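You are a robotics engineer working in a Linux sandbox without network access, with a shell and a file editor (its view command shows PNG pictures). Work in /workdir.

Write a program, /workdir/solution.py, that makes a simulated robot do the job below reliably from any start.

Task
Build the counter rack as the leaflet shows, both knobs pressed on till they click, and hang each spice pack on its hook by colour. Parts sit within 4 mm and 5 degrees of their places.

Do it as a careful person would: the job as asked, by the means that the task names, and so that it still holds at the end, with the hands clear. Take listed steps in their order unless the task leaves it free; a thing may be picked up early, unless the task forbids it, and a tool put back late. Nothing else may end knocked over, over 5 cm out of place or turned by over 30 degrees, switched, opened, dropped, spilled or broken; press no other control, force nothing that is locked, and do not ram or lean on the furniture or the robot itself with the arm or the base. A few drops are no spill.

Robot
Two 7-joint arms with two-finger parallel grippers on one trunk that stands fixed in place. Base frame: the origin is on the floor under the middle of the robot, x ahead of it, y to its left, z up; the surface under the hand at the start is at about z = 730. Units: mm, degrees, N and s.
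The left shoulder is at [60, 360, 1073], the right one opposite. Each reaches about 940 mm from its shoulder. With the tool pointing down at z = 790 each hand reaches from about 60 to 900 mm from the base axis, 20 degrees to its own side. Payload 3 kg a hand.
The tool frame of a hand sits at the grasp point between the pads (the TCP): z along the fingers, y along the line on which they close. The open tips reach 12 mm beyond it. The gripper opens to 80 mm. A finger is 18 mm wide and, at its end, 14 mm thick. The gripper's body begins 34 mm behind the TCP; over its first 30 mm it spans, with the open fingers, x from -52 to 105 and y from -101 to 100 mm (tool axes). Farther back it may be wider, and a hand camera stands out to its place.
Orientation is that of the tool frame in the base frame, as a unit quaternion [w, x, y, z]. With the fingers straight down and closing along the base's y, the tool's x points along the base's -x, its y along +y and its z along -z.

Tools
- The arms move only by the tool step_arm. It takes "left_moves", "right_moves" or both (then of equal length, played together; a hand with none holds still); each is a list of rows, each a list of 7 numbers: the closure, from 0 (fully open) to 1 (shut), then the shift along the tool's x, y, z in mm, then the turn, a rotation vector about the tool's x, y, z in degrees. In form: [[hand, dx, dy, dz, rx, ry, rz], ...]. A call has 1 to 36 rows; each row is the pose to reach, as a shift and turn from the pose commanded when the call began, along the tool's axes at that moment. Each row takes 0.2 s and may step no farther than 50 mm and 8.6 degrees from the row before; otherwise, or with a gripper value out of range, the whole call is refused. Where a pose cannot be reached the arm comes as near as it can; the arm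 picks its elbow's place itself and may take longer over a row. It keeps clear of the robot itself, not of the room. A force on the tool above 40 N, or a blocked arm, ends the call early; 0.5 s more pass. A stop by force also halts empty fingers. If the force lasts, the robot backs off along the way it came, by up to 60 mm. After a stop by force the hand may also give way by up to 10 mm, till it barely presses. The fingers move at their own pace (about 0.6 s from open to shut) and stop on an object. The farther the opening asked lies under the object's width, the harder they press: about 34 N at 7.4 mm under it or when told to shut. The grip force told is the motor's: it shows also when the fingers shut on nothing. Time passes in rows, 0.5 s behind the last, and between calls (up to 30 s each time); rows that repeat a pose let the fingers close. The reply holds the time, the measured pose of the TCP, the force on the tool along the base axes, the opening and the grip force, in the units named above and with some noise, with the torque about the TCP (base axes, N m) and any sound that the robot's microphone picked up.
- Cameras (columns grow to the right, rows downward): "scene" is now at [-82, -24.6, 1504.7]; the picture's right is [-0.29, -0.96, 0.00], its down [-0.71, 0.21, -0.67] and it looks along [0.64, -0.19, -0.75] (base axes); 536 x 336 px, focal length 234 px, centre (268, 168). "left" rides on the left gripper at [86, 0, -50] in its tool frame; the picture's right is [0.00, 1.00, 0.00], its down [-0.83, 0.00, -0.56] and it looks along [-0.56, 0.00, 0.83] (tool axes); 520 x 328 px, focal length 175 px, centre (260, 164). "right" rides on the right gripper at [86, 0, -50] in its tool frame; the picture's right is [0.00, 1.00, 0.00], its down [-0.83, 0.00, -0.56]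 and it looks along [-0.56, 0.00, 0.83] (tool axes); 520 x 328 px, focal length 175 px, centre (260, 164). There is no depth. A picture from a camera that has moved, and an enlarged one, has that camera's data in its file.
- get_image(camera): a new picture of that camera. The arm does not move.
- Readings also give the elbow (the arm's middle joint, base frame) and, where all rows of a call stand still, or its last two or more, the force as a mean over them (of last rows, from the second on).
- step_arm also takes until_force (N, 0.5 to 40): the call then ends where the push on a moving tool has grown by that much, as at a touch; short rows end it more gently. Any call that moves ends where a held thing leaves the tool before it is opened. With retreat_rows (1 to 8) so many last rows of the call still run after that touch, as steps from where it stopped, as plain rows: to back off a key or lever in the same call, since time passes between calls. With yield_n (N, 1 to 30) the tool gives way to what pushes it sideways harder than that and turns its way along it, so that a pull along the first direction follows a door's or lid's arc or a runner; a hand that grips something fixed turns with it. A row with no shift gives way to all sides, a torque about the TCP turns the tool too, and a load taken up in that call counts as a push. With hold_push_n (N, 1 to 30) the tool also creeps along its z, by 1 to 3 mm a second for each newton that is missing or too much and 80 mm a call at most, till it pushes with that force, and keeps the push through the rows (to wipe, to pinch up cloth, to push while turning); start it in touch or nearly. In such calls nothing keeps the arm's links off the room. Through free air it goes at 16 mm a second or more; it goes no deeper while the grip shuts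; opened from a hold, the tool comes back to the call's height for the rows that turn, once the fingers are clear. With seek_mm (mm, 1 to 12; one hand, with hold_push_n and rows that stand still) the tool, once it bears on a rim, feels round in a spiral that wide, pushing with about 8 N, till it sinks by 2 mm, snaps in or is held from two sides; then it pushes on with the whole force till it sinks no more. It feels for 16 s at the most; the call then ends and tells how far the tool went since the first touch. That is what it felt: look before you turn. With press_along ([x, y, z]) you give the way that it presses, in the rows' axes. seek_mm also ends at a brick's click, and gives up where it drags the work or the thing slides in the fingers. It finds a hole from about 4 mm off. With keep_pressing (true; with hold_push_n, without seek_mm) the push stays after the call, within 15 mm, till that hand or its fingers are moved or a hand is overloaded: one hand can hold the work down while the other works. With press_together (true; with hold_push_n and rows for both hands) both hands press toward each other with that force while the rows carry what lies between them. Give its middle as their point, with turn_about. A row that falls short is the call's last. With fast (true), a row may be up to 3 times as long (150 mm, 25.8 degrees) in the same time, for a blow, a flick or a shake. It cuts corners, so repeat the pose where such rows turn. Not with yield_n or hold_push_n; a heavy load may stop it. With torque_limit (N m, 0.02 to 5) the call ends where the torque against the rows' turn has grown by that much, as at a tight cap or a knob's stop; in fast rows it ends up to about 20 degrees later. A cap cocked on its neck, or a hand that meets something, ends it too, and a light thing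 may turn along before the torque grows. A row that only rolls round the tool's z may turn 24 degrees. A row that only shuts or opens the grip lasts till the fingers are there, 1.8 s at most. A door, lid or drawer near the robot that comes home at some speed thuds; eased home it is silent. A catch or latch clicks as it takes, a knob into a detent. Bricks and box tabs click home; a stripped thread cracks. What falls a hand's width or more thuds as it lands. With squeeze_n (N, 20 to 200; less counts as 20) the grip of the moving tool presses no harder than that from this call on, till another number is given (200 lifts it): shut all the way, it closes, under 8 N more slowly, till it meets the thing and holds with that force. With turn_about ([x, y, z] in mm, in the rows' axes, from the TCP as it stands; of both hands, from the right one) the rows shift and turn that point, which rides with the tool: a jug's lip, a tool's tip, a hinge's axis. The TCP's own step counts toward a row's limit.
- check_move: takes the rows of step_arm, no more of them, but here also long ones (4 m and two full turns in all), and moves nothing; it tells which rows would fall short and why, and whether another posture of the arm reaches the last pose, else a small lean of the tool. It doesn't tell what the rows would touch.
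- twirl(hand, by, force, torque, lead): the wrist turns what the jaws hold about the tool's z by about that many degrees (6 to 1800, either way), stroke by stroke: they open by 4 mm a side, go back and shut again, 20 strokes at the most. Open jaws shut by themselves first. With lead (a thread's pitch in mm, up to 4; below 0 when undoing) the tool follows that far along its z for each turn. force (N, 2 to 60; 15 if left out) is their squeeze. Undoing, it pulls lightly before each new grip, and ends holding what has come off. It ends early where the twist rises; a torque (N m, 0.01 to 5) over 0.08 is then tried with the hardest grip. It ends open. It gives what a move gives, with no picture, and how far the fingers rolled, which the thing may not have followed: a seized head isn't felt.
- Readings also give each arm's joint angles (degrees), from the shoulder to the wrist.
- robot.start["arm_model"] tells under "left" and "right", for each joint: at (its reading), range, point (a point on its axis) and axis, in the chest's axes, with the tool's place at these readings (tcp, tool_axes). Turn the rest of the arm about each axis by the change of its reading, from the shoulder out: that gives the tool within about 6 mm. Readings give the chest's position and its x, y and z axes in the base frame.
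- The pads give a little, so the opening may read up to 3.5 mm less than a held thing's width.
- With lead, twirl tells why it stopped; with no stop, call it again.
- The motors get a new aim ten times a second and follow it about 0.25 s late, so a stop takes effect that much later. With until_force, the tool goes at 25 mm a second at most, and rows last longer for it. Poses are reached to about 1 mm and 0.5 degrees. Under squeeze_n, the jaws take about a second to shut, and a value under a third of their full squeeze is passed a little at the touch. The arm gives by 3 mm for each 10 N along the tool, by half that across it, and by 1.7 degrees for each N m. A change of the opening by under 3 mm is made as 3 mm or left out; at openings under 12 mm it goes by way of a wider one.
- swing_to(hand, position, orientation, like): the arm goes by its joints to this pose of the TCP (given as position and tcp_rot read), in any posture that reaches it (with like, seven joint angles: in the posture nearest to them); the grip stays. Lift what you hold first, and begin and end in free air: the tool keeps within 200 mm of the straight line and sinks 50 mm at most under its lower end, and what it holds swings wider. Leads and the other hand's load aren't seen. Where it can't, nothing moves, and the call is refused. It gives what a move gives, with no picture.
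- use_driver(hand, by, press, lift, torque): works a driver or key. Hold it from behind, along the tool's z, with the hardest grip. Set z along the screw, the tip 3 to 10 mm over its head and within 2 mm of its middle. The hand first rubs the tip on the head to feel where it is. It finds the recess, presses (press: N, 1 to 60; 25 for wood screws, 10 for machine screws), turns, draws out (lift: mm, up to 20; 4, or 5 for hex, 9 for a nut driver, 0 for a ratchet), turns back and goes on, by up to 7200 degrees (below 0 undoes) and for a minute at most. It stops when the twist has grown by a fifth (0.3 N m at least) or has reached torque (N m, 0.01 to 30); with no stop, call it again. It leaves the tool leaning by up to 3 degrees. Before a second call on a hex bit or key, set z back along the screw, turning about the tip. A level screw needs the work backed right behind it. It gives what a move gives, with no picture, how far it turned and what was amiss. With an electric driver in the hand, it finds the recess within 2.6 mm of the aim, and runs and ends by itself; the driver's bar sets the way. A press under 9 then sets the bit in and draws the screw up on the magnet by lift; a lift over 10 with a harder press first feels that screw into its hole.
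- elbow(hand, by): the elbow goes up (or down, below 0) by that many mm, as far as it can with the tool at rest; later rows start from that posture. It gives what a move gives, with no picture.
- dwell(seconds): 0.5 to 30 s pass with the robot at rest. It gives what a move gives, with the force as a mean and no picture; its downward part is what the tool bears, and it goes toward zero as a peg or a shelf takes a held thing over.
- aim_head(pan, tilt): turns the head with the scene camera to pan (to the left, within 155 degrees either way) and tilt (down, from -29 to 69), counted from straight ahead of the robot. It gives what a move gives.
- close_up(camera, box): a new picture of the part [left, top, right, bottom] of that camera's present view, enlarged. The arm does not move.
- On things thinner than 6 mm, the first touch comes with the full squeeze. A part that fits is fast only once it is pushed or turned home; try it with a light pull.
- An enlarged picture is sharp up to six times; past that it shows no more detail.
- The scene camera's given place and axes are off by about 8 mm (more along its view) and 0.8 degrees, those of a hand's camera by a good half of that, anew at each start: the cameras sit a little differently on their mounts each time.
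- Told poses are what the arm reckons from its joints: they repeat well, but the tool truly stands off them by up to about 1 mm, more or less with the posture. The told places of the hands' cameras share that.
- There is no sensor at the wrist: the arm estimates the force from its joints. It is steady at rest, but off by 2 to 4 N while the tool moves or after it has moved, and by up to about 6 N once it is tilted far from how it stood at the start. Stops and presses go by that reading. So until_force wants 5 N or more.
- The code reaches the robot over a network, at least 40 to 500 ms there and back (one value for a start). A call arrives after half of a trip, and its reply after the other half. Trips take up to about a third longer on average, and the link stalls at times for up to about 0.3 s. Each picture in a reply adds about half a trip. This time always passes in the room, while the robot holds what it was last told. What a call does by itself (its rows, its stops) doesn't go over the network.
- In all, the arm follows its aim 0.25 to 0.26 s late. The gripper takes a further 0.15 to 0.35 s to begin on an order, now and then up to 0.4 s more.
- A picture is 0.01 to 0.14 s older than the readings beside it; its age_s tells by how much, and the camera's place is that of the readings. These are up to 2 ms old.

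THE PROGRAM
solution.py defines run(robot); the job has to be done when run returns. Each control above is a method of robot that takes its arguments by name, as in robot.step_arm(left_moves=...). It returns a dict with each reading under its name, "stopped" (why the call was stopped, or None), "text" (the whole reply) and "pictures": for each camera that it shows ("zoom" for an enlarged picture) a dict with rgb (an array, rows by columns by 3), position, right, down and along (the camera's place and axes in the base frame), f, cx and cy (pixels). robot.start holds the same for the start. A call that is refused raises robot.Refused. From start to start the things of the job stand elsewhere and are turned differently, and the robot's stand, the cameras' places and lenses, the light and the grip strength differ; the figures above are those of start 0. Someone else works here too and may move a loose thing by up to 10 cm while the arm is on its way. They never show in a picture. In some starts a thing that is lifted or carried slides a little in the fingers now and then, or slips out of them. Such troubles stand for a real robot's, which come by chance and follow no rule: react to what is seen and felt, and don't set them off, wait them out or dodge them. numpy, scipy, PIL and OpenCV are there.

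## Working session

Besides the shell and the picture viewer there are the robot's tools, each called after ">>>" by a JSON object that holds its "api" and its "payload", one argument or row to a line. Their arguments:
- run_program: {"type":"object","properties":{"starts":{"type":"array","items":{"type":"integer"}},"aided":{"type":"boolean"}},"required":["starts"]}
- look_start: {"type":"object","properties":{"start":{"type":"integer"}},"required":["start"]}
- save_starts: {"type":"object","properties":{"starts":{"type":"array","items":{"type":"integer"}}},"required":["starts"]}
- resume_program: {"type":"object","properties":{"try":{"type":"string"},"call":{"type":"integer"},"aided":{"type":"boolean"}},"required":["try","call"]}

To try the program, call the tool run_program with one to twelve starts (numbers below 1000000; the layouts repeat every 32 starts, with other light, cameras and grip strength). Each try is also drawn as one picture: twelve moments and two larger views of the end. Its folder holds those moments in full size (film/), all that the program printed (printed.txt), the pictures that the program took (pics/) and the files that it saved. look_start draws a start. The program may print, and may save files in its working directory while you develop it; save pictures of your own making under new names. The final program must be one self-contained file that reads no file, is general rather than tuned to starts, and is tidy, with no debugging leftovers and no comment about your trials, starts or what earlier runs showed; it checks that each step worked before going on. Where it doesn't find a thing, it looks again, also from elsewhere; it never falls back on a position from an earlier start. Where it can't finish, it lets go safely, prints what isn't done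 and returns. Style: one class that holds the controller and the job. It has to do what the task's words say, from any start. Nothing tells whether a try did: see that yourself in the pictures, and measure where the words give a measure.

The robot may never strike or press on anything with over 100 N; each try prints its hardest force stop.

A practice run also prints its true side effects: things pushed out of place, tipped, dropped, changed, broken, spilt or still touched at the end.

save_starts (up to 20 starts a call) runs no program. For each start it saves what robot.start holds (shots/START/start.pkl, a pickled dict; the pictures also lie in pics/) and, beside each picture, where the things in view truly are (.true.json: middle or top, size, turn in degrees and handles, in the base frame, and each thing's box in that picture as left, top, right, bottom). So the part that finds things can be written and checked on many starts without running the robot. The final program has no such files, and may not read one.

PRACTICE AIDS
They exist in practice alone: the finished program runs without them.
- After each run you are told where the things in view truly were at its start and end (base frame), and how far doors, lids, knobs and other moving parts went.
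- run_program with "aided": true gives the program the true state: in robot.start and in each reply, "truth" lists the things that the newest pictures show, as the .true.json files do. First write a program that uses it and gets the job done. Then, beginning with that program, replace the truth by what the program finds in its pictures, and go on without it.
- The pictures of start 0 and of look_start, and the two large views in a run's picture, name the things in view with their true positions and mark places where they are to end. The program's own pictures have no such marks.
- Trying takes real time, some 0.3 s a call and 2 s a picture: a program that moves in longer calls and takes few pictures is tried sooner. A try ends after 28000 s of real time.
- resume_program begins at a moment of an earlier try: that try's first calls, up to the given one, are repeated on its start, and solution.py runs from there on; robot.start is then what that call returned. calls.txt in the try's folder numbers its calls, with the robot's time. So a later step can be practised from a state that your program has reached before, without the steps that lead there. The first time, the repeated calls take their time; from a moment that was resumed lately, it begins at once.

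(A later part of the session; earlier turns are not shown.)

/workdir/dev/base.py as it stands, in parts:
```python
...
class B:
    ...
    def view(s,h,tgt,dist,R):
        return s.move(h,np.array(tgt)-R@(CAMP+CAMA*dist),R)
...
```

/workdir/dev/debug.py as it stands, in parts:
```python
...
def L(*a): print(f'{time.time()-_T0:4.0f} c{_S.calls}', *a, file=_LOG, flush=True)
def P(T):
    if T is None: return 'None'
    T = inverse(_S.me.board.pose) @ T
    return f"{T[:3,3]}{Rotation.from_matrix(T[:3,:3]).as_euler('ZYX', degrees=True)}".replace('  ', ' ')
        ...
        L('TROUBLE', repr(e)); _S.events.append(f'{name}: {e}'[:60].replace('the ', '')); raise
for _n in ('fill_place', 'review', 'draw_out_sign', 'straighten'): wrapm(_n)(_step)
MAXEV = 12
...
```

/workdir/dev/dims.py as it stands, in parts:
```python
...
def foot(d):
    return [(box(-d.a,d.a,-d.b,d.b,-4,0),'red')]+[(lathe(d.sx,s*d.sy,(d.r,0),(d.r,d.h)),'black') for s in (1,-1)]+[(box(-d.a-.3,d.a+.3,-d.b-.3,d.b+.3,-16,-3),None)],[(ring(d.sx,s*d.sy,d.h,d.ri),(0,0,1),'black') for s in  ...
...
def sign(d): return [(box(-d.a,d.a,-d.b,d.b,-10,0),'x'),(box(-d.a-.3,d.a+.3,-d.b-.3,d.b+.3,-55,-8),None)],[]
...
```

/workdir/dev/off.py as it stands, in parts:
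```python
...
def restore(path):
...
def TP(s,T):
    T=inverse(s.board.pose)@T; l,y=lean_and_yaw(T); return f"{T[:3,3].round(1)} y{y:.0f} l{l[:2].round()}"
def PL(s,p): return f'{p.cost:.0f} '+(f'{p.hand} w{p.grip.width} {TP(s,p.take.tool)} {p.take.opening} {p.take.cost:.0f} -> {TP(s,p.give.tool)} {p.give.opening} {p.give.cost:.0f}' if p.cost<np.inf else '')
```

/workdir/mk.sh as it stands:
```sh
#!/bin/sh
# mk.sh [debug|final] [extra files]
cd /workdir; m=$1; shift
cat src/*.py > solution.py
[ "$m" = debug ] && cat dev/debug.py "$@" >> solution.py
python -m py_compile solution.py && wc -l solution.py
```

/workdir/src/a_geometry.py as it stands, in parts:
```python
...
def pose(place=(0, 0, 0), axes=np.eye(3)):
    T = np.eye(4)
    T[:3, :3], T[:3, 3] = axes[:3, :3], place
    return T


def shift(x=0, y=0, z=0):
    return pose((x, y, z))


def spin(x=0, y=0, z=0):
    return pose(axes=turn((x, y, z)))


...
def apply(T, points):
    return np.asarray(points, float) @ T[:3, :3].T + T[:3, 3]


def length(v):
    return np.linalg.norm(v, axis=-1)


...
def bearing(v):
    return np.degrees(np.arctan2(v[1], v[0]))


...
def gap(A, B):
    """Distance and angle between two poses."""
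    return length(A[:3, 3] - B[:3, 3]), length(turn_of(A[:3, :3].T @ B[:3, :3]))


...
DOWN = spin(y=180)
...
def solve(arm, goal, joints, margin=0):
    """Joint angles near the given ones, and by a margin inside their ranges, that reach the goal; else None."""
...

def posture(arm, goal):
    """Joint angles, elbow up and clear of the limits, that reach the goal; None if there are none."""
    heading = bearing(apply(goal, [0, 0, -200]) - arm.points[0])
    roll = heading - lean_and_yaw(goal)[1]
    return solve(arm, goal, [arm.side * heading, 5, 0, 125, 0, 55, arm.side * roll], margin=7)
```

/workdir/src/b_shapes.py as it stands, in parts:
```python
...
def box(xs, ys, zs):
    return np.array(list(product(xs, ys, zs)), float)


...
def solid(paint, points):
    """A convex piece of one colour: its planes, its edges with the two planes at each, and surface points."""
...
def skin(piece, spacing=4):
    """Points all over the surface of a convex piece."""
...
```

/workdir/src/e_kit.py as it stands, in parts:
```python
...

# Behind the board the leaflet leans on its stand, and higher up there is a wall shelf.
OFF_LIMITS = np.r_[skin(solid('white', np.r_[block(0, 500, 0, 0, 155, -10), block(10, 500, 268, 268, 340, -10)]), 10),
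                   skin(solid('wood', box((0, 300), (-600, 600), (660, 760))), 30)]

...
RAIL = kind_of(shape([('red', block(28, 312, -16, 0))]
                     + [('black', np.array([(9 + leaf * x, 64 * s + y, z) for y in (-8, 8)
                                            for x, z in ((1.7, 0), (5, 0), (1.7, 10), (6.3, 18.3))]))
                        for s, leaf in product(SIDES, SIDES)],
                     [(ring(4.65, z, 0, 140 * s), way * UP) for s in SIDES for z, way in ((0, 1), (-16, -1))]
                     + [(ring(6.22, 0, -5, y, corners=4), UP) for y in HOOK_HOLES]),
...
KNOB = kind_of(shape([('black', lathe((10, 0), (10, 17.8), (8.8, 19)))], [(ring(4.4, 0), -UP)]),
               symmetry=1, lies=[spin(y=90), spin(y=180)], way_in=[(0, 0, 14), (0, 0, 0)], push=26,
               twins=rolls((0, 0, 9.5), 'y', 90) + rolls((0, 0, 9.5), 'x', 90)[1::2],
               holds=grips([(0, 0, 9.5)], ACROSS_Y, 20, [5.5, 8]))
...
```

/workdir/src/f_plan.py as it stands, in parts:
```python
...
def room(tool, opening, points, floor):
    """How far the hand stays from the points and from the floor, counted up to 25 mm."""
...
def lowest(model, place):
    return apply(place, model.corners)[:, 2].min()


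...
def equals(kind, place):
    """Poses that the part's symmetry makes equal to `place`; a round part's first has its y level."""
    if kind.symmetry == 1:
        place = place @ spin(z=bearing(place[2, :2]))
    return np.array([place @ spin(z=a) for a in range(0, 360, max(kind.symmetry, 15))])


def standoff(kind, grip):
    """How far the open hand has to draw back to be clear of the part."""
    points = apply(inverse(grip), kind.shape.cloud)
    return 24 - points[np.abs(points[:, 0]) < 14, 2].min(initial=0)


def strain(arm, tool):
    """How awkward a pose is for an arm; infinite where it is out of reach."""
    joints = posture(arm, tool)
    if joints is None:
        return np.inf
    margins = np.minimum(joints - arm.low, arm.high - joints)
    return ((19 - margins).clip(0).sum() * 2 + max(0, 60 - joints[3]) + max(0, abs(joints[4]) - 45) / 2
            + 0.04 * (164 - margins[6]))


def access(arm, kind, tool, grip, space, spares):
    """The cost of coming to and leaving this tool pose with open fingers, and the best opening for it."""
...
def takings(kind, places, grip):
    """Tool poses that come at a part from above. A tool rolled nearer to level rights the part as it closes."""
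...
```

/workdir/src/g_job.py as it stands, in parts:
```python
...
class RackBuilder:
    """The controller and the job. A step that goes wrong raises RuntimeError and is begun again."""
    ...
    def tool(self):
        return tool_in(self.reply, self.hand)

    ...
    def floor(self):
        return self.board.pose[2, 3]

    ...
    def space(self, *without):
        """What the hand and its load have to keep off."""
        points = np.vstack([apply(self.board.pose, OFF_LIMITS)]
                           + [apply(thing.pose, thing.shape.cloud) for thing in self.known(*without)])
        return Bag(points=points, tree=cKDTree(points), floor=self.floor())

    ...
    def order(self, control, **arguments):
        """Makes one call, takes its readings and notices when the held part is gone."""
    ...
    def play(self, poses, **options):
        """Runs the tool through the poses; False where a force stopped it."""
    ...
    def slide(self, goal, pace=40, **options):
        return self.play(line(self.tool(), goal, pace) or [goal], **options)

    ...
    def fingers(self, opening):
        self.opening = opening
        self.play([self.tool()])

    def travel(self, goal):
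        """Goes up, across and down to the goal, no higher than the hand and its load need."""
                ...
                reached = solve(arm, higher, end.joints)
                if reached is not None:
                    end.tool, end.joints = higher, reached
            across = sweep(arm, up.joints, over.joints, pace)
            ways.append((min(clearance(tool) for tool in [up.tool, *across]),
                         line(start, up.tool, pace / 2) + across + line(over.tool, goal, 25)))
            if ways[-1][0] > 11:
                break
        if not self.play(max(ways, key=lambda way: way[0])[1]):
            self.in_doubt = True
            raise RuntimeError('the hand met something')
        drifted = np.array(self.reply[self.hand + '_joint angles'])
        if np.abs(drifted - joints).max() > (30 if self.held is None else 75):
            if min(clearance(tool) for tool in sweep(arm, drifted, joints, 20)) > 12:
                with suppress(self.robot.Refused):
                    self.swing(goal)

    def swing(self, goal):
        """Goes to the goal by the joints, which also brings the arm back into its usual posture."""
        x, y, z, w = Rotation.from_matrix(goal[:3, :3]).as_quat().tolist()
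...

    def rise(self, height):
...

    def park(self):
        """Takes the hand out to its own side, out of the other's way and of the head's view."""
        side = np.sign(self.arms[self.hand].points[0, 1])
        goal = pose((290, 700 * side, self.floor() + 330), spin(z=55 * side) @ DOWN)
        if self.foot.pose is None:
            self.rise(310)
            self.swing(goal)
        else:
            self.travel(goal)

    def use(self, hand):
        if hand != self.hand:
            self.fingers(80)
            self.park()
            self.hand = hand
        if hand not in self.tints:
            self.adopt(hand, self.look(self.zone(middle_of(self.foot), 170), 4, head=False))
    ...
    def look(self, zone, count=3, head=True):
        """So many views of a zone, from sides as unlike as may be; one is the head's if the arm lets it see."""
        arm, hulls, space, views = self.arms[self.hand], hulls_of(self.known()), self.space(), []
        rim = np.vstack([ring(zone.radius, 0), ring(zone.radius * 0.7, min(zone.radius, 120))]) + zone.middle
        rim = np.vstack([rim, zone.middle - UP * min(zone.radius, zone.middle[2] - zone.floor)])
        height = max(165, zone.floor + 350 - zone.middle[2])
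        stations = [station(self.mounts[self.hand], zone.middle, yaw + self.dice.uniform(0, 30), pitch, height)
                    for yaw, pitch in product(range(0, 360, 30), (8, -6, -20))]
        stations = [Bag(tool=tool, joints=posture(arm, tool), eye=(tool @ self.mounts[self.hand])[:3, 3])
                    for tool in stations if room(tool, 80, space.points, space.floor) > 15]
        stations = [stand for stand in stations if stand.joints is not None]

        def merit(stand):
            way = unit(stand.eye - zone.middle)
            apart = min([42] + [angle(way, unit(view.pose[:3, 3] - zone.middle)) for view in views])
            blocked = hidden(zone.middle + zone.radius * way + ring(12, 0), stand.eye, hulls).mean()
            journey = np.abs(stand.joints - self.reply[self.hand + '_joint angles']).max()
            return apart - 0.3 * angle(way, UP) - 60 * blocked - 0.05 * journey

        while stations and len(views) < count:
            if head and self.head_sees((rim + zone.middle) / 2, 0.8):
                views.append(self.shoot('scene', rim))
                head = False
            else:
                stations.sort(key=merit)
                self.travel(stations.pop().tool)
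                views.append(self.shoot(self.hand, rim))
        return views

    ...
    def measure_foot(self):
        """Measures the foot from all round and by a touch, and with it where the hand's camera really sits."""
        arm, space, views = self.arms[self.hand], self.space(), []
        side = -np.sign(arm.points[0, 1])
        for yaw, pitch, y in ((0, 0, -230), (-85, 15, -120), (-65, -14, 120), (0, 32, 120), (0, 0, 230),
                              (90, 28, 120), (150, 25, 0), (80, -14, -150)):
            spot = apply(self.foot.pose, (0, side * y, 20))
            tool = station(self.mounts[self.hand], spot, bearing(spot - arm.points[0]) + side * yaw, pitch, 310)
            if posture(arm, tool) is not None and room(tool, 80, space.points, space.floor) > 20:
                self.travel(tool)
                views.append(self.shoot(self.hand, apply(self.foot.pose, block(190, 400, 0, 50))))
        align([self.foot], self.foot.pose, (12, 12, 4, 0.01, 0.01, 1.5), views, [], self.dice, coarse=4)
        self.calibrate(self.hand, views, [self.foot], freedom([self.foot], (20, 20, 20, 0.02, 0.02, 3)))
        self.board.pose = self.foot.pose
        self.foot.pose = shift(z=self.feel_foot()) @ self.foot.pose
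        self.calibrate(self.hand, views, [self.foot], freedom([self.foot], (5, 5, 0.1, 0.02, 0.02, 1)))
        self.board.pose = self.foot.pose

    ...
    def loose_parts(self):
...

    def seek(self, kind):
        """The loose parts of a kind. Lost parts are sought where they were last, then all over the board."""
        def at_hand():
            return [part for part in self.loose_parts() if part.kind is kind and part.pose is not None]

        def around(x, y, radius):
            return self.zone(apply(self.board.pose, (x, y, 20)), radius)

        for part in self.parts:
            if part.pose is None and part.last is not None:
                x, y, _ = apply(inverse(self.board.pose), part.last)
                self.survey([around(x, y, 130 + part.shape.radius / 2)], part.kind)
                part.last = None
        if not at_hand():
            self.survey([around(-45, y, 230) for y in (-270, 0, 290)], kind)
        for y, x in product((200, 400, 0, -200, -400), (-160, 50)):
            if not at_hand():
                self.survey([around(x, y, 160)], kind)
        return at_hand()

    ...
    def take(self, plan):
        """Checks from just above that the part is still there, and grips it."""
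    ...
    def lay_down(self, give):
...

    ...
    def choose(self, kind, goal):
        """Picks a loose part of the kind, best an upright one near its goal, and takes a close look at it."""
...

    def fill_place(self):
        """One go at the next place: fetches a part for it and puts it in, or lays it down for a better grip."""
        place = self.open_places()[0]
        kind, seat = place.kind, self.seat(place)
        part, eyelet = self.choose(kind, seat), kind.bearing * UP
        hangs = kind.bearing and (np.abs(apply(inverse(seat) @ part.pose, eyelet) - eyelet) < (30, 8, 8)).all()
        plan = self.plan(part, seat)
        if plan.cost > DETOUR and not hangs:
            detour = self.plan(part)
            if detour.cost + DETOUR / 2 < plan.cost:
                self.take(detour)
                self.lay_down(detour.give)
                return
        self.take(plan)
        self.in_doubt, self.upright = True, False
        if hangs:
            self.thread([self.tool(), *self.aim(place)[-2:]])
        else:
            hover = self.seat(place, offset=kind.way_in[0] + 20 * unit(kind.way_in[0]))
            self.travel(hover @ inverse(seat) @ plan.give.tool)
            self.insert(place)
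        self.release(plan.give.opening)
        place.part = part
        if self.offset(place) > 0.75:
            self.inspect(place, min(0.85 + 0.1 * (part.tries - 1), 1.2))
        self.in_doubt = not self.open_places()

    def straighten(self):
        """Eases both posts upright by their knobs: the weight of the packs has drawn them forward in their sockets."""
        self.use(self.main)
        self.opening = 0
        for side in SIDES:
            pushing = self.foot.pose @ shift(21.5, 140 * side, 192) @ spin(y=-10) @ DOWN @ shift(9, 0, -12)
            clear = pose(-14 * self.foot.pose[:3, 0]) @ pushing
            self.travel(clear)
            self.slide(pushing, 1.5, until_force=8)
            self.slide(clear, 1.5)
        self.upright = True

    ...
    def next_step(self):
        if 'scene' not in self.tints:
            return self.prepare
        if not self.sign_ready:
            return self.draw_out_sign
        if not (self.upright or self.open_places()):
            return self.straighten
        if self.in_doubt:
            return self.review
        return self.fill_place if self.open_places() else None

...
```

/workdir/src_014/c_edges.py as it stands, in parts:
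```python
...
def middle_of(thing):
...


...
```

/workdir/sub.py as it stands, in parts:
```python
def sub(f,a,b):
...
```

```bash
cd /workdir && cat > dev/x_reach.py <<'EOF'
def _build(s):
    for s.hand in s.arms: s.park()
    ims = []
    for pan in (25, -45):
        s.order('aim_head', pan=pan, tilt=18); p = s.robot.get_image(camera='scene')['pictures']['scene']; ims.append(np.asarray(p['rgb']))
    Image.fromarray(np.hstack(ims)).save('up.png')
    s.hand = 'right'; arm = s.arms['right']
    def J(): return np.round(s.reply['right_joint angles']).astype(int)
    def go(T, pace=30):
        ok = s.slide(T, pace); g = gap(s.tool(), T); L(T[:3, 3], ok, np.round(g, 1), J(), round(s.reply['time_s']), s.reply['text'][s.reply['text'].find('head pan'):][25:300].replace('\n', '|'))
    for b, yaw in ((0, 180), (-25, 90), (15, -90), (0, 0)):
        at = lambda r, z: pose(apply(spin(z=b), (r, 0, 0)) + (60, -360, 740 + z), spin(z=yaw) @ DOWN)
        L('--', b, yaw); s.swing(at(400, 300)); L(J())
        go(at(214, 260)); go(at(214, 150)); go(at(214, 60)); go(at(214, 260)); go(at(400, 300))
        for j5 in (120, -120):
            j = solve(arm, at(214, 260), [b, 5, 0, 150, j5, 20, b - yaw - j5], margin=7); j2 = solve(arm, at(214, 60), [b, 5, 0, 150, j5, 20, b - yaw - j5], margin=7); L('like', j, j2)
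            if j2 is None: continue
            j = j2
            for z in range(80, 270, 20): j = solve(arm, at(214, z), j, margin=3) if j is not None else None
            L('lifted', j)
RackBuilder.build = _build
EOF
./mk.sh debug dev/x_reach.py
```

```text
1897 solution.py
```

>>> {"api": "run_program", "payload": {
  "starts": [6],
  "aided": true
}}

```text
start 6: the program ran to its end; ended at 62 s after 32 calls; force stops 0; side effects: none; picture: runs/023_start6/film.png
truly, at the start (base frame, mm): rack post middle [720.0, -65.0, 833.0], turned -90.0 degrees; rack post middle [720.0, -495.0, 833.0], turned -90.0 degrees; hook rail middle [521.0, -261.0, 761.0], turned 96.0 degrees; display hook middle [631.0, -55.0, 756.0], turned -90.0 degrees; pepper pack middle [560.0, -520.0, 802.0], turned -90.0 degrees; display hook middle [479.0, -3.0, 745.0], turned -56.0 degrees; turmeric pack middle [650.0, -520.0, 802.0], turned -90.0 degrees; display hook middle [593.0, -7.0, 753.0], turned -74.0 degrees; chilli pack middle [560.0, -608.0, 802.0], turned -90.0 degrees; display hook middle [606.0, 68.0, 745.0], turned 25.0 degrees; cinnamon pack middle [650.0, -608.0, 802.0], turned -90.0 degrees; card sign middle [755.0, -280.0, 767.0], turned -90.0 degrees; post knob middle [469.0, -67.0, 750.0], turned -104.0 degrees; post knob middle [456.0, -414.0, 750.0], turned 97.0 degrees; counter rack work board middle [605.0, -280.0, 753.0], turned -90.0 degrees; rack foot middle [648.0, -280.0, 763.0], turned -90.0 degrees
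truly, at the end (base frame, mm): rack post middle [720.0, -65.0, 833.0], turned -90.0 degrees; rack post middle [720.0, -495.0, 833.0], turned -90.0 degrees; hook rail middle [521.0, -261.0, 761.0], turned 96.0 degrees; display hook middle [631.0, -55.0, 756.0], turned -90.0 degrees; pepper pack middle [560.0, -520.0, 802.0], turned -90.0 degrees; display hook middle [479.0, -3.0, 745.0], turned -56.0 degrees; turmeric pack middle [650.0, -520.0, 802.0], turned -90.0 degrees; display hook middle [593.0, -7.0, 753.0], turned -74.0 degrees; chilli pack middle [560.0, -608.0, 802.0], turned -90.0 degrees; display hook middle [606.0, 68.0, 745.0], turned 25.0 degrees; cinnamon pack middle [650.0, -608.0, 802.0], turned -90.0 degrees; card sign middle [755.0, -280.0, 767.0], turned -90.0 degrees; post knob middle [469.0, -67.0, 750.0], turned -104.0 degrees; post knob middle [456.0, -414.0, 750.0], turned 97.0 degrees; counter rack work board middle [605.0, -280.0, 753.0], turned -90.0 degrees; rack foot middle [648.0, -280.0, 763.0], turned -90.0 degrees
truly, parts that move: kitchen scale tare button slides from 0 (shut) to 2 (open) mm: -0 at the start, -0 to -0 on the way, -0 at the end
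75s cpu 2
```

```bash
cd /workdir && cut -c1-260 runs/023_start6/log.txt; python -c "
from PIL import Image; import numpy as np
a=np.asarray(Image.open('runs/023_start6/up.png')).astype(float); Image.fromarray(np.uint8(255*(a/255)**.6)).resize((1608,504)).save('/tmp/a.png')"
```

```text
  14 c6 -- 0 180
  21 c7 [   2  -24   -2  148   -1   56 -179]
  24 c8 [ 274. -360. 1000.] True [1.1 0.2] [  52  -96  -52  174  -52  100 -132] 20 7.9]
  25 c9 [ 274. -360.  890.] True [102.3   0.2] [  54  -99  -54  174  -56  102 -130] 21 7.9]
  26 c10 [ 274. -360.  800.] True [189.4   0.4] [  54  -98  -56  174  -56  102 -131] 22 7.9]
  27 c11 [ 274. -360. 1000.] True [0.4 0.3] [  54  -98  -52  173  -53  102 -131] 23 7.9]
  30 c12 [ 460. -360. 1040.] True [0.5 0.4] [  78  -67  -65  142  -56   86 -135] 25 7.9]
  30 c12 like None [-28.5  12.2  42.1 161.6 138.4 -12.3  53.9]
  30 c12 lifted None
  30 c12 like None [  24.5   12.   -37.   160.7 -143.2  -12.1  -48.1]
  30 c12 lifted None
  30 c12 -- -25 90
  35 c13 [ -23  -24   -2  148   -1   56 -114]
  39 c14 [ 253.9 -450.4 1000. ] True [0.6 0.7] [ -77  -97   52  174   53  100 -163] 32 7.9]
  40 c15 [ 253.9 -450.4  890. ] True [102.1   0.2] [ -80  -99   55  174   56  102 -165] 33 7.9]
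  41 c16 [ 253.9 -450.4  800. ] True [188.7   0.2] [ -80  -98   56  174   56  102 -164] 34 7.9]
  42 c17 [ 253.9 -450.4 1000. ] True [0.2 0.2] [ -79  -98   52  173   53  102 -164] 34 7.9]
  45 c18 [ 422.5 -529.  1040. ] True [1.4 0.2] [-104  -68   65  142   57   87 -160] 36 7.9]
  46 c18 like None None
  46 c18 like None [  -0.1   12.   -37.6  160.8 -142.4  -12.1   15.9]
  46 c18 lifted None
  46 c18 -- 15 -90
  52 c19 [ 15 -24   0 148   0  56 105]
  56 c20 [ 266.7 -304.6 1000. ] True [0.3 0.2] [-36 -94  51 174  51  98  59] 46 7.9]
  57 c21 [ 266.7 -304.6  890. ] True [102.1   0.5] [-40 -99  55 174  56 103  56] 47 7.9]
  59 c22 [ 266.7 -304.6  800. ] True [189.2   0.4] [-39 -98  55 174  56 102  56] 48 7.9]
  60 c23 [ 266.7 -304.6 1000. ] True [5.3 0.4] [-40 -98  54 173  55 103  56] 49 7.9]
  63 c24 [ 446.4 -256.5 1040. ] True [1.6 0.6] [-64 -69  65 142  58  88  59] 51 7.9]
  63 c24 like None [-11.7  12.1  39.6 161.1 140.8 -12.3 -24.1]
  63 c24 lifted None
  63 c24 like None [  40.7   12.2  -38.6  160.9 -141.6  -12.1 -125.1]
  63 c24 lifted None
  63 c24 -- 0 0
  66 c25 [  0 -24   0 148   0  56   0]
  70 c26 [ 274. -360. 1000.] True [1.3 0.4] [-52 -96  51 174  52 100 -47] 57 7.9]
  71 c27 [ 274. -360.  890.] True [110.6   0.1] [-52 -96  51 174  52 100 -47] 58 7.9]
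  72 c28 [ 274. -360.  800.] True [200.6   0.1] [-52 -96  51 174  52  99 -47] 58 7.9]
  73 c29 [ 274. -360. 1000.] True [0.7 0.1] [-52 -95  51 174  52  99 -47] 59 7.9]
  75 c30 [ 460. -360. 1040.] True [0.4 0.3] [-76 -64  64 143  54  83 -43] 62 7.9]
  75 c30 like None [ -25.4   12.1   38.4  160.9  141.7  -12.1 -130. ]
  75 c30 lifted None
  75 c30 like None None
```

View /tmp/a.png

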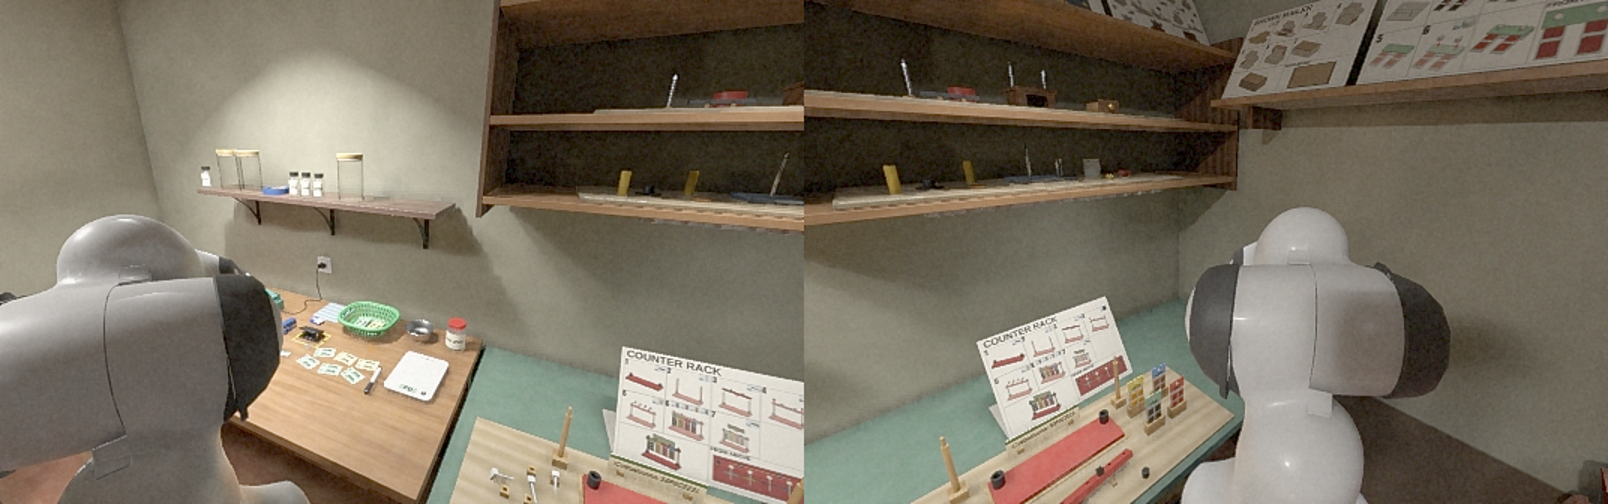

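```bash
cd /workdir && python - <<'EOF'
from sub import sub
sub('src/e_kit.py', """# Behind the board the leaflet leans on its stand, and higher up there is a wall shelf.""", """# Behind the board the leaflet leans on its stand; on the wall there is a shelf above it and a lower one to its left.""")
sub('src/e_kit.py', """(660, 760))), 30)]""", """(660, 760))), 30),
                   skin(solid('wood', box((180, 400), (600, 1000), (430, 760))), 30)]""")
sub('src/a_geometry.py', """    \"\"\"Joint angles, elbow up and clear of the limits, that reach the goal; None if there are none.\"\"\"
    heading = bearing(apply(goal, [0, 0, -200]) - arm.points[0])
""", """    \"\"\"Joint angles, elbow up and clear of the limits and of the other arm, that reach the goal; else None.\"\"\"
    wrist = apply(goal, [0, 0, -200])
    if length(wrist[:2] - arm.points[0, :2] * (1, -1)) < 320:
        return None
    heading = bearing(wrist - arm.points[0])
""")
sub('src/g_job.py', """        if not self.play(max(ways, key=lambda way: way[0])[1]):
            self.in_doubt = True
            raise RuntimeError('the hand met something')
""", """        clear, way = max(ways, key=lambda way: way[0])
        if clear < 0:
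            raise RuntimeError('there is no free way for the hand')
        if not self.play(way):
            self.in_doubt = True
            raise RuntimeError('the hand met something')
        if max(gap(self.tool(), goal)) > 15:
            raise RuntimeError('the arm fell short')
""")
sub('src/g_job.py', """    def park(self):
        \"\"\"Takes the hand out to its own side, out of the other's way and of the head's view.\"\"\"
        side = np.sign(self.arms[self.hand].points[0, 1])
        goal = pose((290, 700 * side, self.floor() + 330), spin(z=55 * side) @ DOWN)
        if self.foot.pose is None:
            self.rise(310)
            self.swing(goal)
        else:
            self.travel(goal)

    def use(self, hand):
        if hand != self.hand:
            self.fingers(80)
            self.park()
            self.hand = hand
""", """    def drawn_in(self, outward):
        \"\"\"A tool pose high up and close to the arm's base, so many degrees round to its own side.\"\"\"
        x, y, _ = self.arms[self.hand].points[0]
        return shift(x, y, self.floor() + 330) @ spin(z=outward * np.sign(y)) @ shift(x=410) @ DOWN

    def park(self):
        \"\"\"Takes the hand out to its own side, out of the other's way and of the head's view.\"\"\"
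        if self.foot.pose is None:
            self.rise(310)
            self.swing(self.drawn_in(55))
        elif gap(self.tool(), self.drawn_in(55))[0] > 100:
            for outward in (55,) if self.hand == self.main else (-40, 55):
                self.travel(self.drawn_in(outward))

    def use(self, hand):
        if hand != self.hand:
            self.fingers(80)
            self.park()
            self.hand = hand
            if hand != self.main:
                self.travel(self.drawn_in(-40))
""")
sub('src/g_job.py', """    def fill_place(self):""", """    def cramped_knobs(self):
        \"\"\"The knobs so near the arm's base that the hand, to take them, has to lean to where the rack will stand.\"\"\"
        return [part for part in self.at_hand(KNOB)
                if part.tries < 3 and length((middle_of(part) - self.arms[self.main].points[0])[:2]) < 290]

    def draw_out_knob(self):
        plan = self.plan(self.choose(KNOB, self.cramped_knobs()[0].pose))
        self.take(plan)
        self.lay_down(plan.give)

    def fill_place(self):""")
sub('src/g_job.py', """    def seek(self, kind):
        \"\"\"The loose parts of a kind. Lost parts are sought where they were last, then all over the board.\"\"\"
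        def at_hand():
            return [part for part in self.loose_parts() if part.kind is kind and part.pose is not None]

""", """    def at_hand(self, kind):
        return [part for part in self.loose_parts() if part.kind is kind and part.pose is not None]

    def seek(self, kind):
        \"\"\"The loose parts of a kind. Lost parts are sought where they were last, then all over the board.\"\"\"
""")
s=open('src/g_job.py').read().replace('not at_hand():','not self.at_hand(kind):').replace('return at_hand()','return self.at_hand(kind)'); open('src/g_job.py','w').write(s)
sub('src/g_job.py', """            return self.draw_out_sign
""", """            return self.draw_out_sign
        if self.places[0].part is None and self.cramped_knobs():
            return self.draw_out_knob
""")
sub('dev/debug.py', "'draw_out_sign', 'straighten')", "'draw_out_sign', 'draw_out_knob', 'straighten')")
sub('src/g_job.py', "shift(21.5, 140 * side, 192)", "shift(23, 140 * side, 192)")
sub('src/g_job.py', "pose(-14 * self.foot.pose[:3, 0])", "pose(-16 * self.foot.pose[:3, 0])")
EOF
ls runs/022_start15/state*; cd dev; cat > t19.py <<'EOF'
from off import *
for f in sys.argv[1:]:
    s=restore(f'../runs/{f}.pkl')
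    for p in s.cramped_knobs():
        t=time.time(); print(f,P(s,p.pose),PL(s,s.plan(p)),round(time.time()-t,1))
EOF
python t19.py 022_start15/state_$(grep "===== left post" ../runs/022_start15/log.txt | head -1| sed 's/.* c\([0-9]*\) .*/\1/') 016_start7/state_205
```

```text
runs/022_start15/state_116.pkl
runs/022_start15/state_151.pkl
runs/022_start15/state_176.pkl
runs/022_start15/state_187.pkl
runs/022_start15/state_197.pkl
runs/022_start15/state_225.pkl
runs/022_start15/state_248.pkl
runs/022_start15/state_263.pkl
runs/022_start15/state_283.pkl
runs/022_start15/state_29.pkl
runs/022_start15/state_300.pkl
runs/022_start15/state_317.pkl
runs/022_start15/state_64.pkl
runs/022_start15/state_88.pkl
022_start15/state_64 [-173.8 -140.5   -0.2][136.9   0.4  -0. ] inf  12.3
```

```bash
cd /workdir/dev; cat > t20.py <<'EOF'
from off import *
s=restore('../runs/022_start15/state_64.pkl'); p=s.cramped_knobs()[0]; arm=s.arms['right']; sp=s.space(p); sp.floor=min(sp.floor,lowest(p.shape,p.pose)+1)
print([(P(s,q.pose)) for q in s.parts if q.kind is RAIL])
for g in KNOB.grips:
    for t in takings(KNOB,equals(KNOB,p.pose),g):
        j=solve(arm,t.tool,[0,5,0,125,0,55,0],margin=2)
        if j is not None and abs(j[4])<60:
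            back=t.tool@shift(z=-standoff(KNOB,g.tool))
            r=room(t.tool,30,sp.points,sp.floor)
            if r>-1: print(TP(s,t.tool),round(r,1),j.round(),round(strain(arm,t.tool),0),round(strain(arm,shift(z=50)@back),0),access(arm,KNOB,t.tool,g,sp,(18,10,6)))
EOF
python t20.py | head -50
```

```text
['[-119.3   59.2   15.2][ 2.4 -1.1 -0.2]']
[-171.1 -141.    14.1] y-11 l[ 5. 29.] -0.9 [ -3.  14.  -0. 166.   7.  30.   0.] 23.0 24.0 (inf, None)
[-169.9 -141.2   16.3] y-11 l[ 5. 29.] -0.6 [ -3.  13.  -0. 166.   7.  31.   1.] 23.0 24.0 (inf, None)
[-170.6 -138.2   16.3] y34 l[-17.  24.] 1.2 [  2.  13.   0. 166. -32.  31.   0.] 25.0 inf (np.float64(inf), 38)
[-171.3 -137.4   16.2] y49 l[-23.  19.] 1.1 [  3.  13.   1. 167. -46.  30.   1.] inf inf (np.float64(inf), 38)
[-172.7 -139.6   14.6] y-146 l[-9. 12.] 0.5 [ -11.   12.   -1.  172.  -58.   13. -167.] inf inf (np.float64(inf), 38)
[-172.8 -141.4   14.6] y-41 l[ 9. 11.] 0.8 [  6.  12.   0. 172.  59.  12. -12.] inf inf (np.float64(inf), 38)
[-172.7 -139.6   14.6] y34 l[-9. 12.] 0.5 [-10.  12.  -1. 172. -58.  13.  13.] inf inf (np.float64(inf), 38)
[-172.8 -141.4   14.6] y-41 l[ 9. 11.] 0.8 [  6.  12.   0. 172.  59.  12. -12.] inf inf (np.float64(inf), 38)
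[-172.7 -139.6   14.6] y34 l[-9. 12.] 0.5 [-10.  12.  -1. 172. -58.  13.  13.] inf inf (np.float64(inf), 38)
[-172.7 -139.6   14.6] y-146 l[-9. 12.] 0.5 [ -11.   12.   -1.  172.  -58.   13. -167.] inf inf (np.float64(inf), 38)
[-171.1 -141.    14.1] y-11 l[ 5. 29.] -0.9 [ -3.  14.  -0. 166.   7.  30.   0.] 23.0 24.0 (inf, None)
[-169.9 -141.2   16.3] y-11 l[ 5. 29.] -0.6 [ -3.  13.  -0. 166.   7.  31.   1.] 23.0 24.0 (inf, None)
[-170.6 -138.2   16.3] y34 l[-17.  24.] 1.2 [  2.  13.   0. 166. -32.  31.   0.] 25.0 inf (np.float64(inf), 38)
[-171.3 -137.4   16.2] y49 l[-23.  19.] 1.1 [  3.  13.   1. 167. -46.  30.   1.] inf inf (np.float64(inf), 38)
```

```bash
cd /workdir && python - <<'EOF'
from sub import sub
sub('src/a_geometry.py', "def posture(arm, goal):", "def posture(arm, goal, margin=3):")
sub('src/a_geometry.py', "arm.side * roll], margin=7)", "arm.side * roll], margin)")
sub('src/g_job.py', "Bag(tool=tool, joints=posture(arm, tool), eye", "Bag(tool=tool, joints=posture(arm, tool, 10), eye")
sub('src/g_job.py', "if posture(arm, tool) is not None and room", "if posture(arm, tool, 7) is not None and room")
sub('src/f_plan.py', "(19 - margins).clip(0).sum() * 2", "((19 - margins).clip(0) ** 2).sum() / 4")
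EOF
cd dev; python t19.py 022_start15/state_64 016_start0/state_$(grep "===== left post" ../runs/016_start0/log.txt | head -1| sed 's/.* c\([0-9]*\) .*/\1/'); python t20.py | sort -u
```

```text
022_start15/state_64 [-173.8 -140.5   -0.2][136.9   0.4  -0. ] 150 right w20 [-170.6 -138.2   16.3] y34 l[-17.  24.] 38 108 -> [-172.5  362.6   16.9] y45 l[-20.  20.] 30 37 11.9
016_start0/state_58 [-217.5 -134.7    0.5][73.3  3.  -4.1] 100 right w20 [-216.3 -133.7   17.7] y6 l[-2. 12.] 38 75 -> [-175.   242.2   17.3] y90 l[-16.   0.] 30 20 12.4
['[-119.3   59.2   15.2][ 2.4 -1.1 -0.2]']
[-169.9 -141.2   16.3] y-11 l[ 5. 29.] -0.6 [ -3.  13.  -0. 166.   7.  31.   1.] 30.0 33.0 (inf, None)
[-170.6 -138.2   16.3] y34 l[-17.  24.] 1.2 [  2.  13.   0. 166. -32.  31.   0.] 34.0 46.0 (np.float64(94.80262277050923), 38)
[-170.6 -138.2   16.3] y34 l[-17.  24.] 1.2 [  2.  13.   0. 166. -32.  31.   0.] 34.0 46.0 (np.float64(94.8026227705098), 38)
[-171.1 -141.    14.1] y-11 l[ 5. 29.] -0.9 [ -3.  14.  -0. 166.   7.  30.   0.] 30.0 33.0 (inf, None)
[-171.3 -137.4   16.2] y49 l[-23.  19.] 1.1 [  3.  13.   1. 167. -46.  30.   1.] 39.0 62.0 (np.float64(96.83306267124209), 38)
[-172.7 -139.6   14.6] y-146 l[-9. 12.] 0.5 [ -11.   12.   -1.  172.  -58.   13. -167.] inf inf (np.float64(inf), 38)
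[-172.7 -139.6   14.6] y34 l[-9. 12.] 0.5 [-10.  12.  -1. 172. -58.  13.  13.] inf inf (np.float64(inf), 38)
[-172.8 -141.4   14.6] y-41 l[ 9. 11.] 0.8 [  6.  12.   0. 172.  59.  12. -12.] inf inf (np.float64(inf), 38)
```

```bash
cd /workdir && ./mk.sh debug; nproc; df -h /workdir | tail -1
```

```text
1903 solution.py
2
/dev/vda        252G  4.9G   77G   6% /
```

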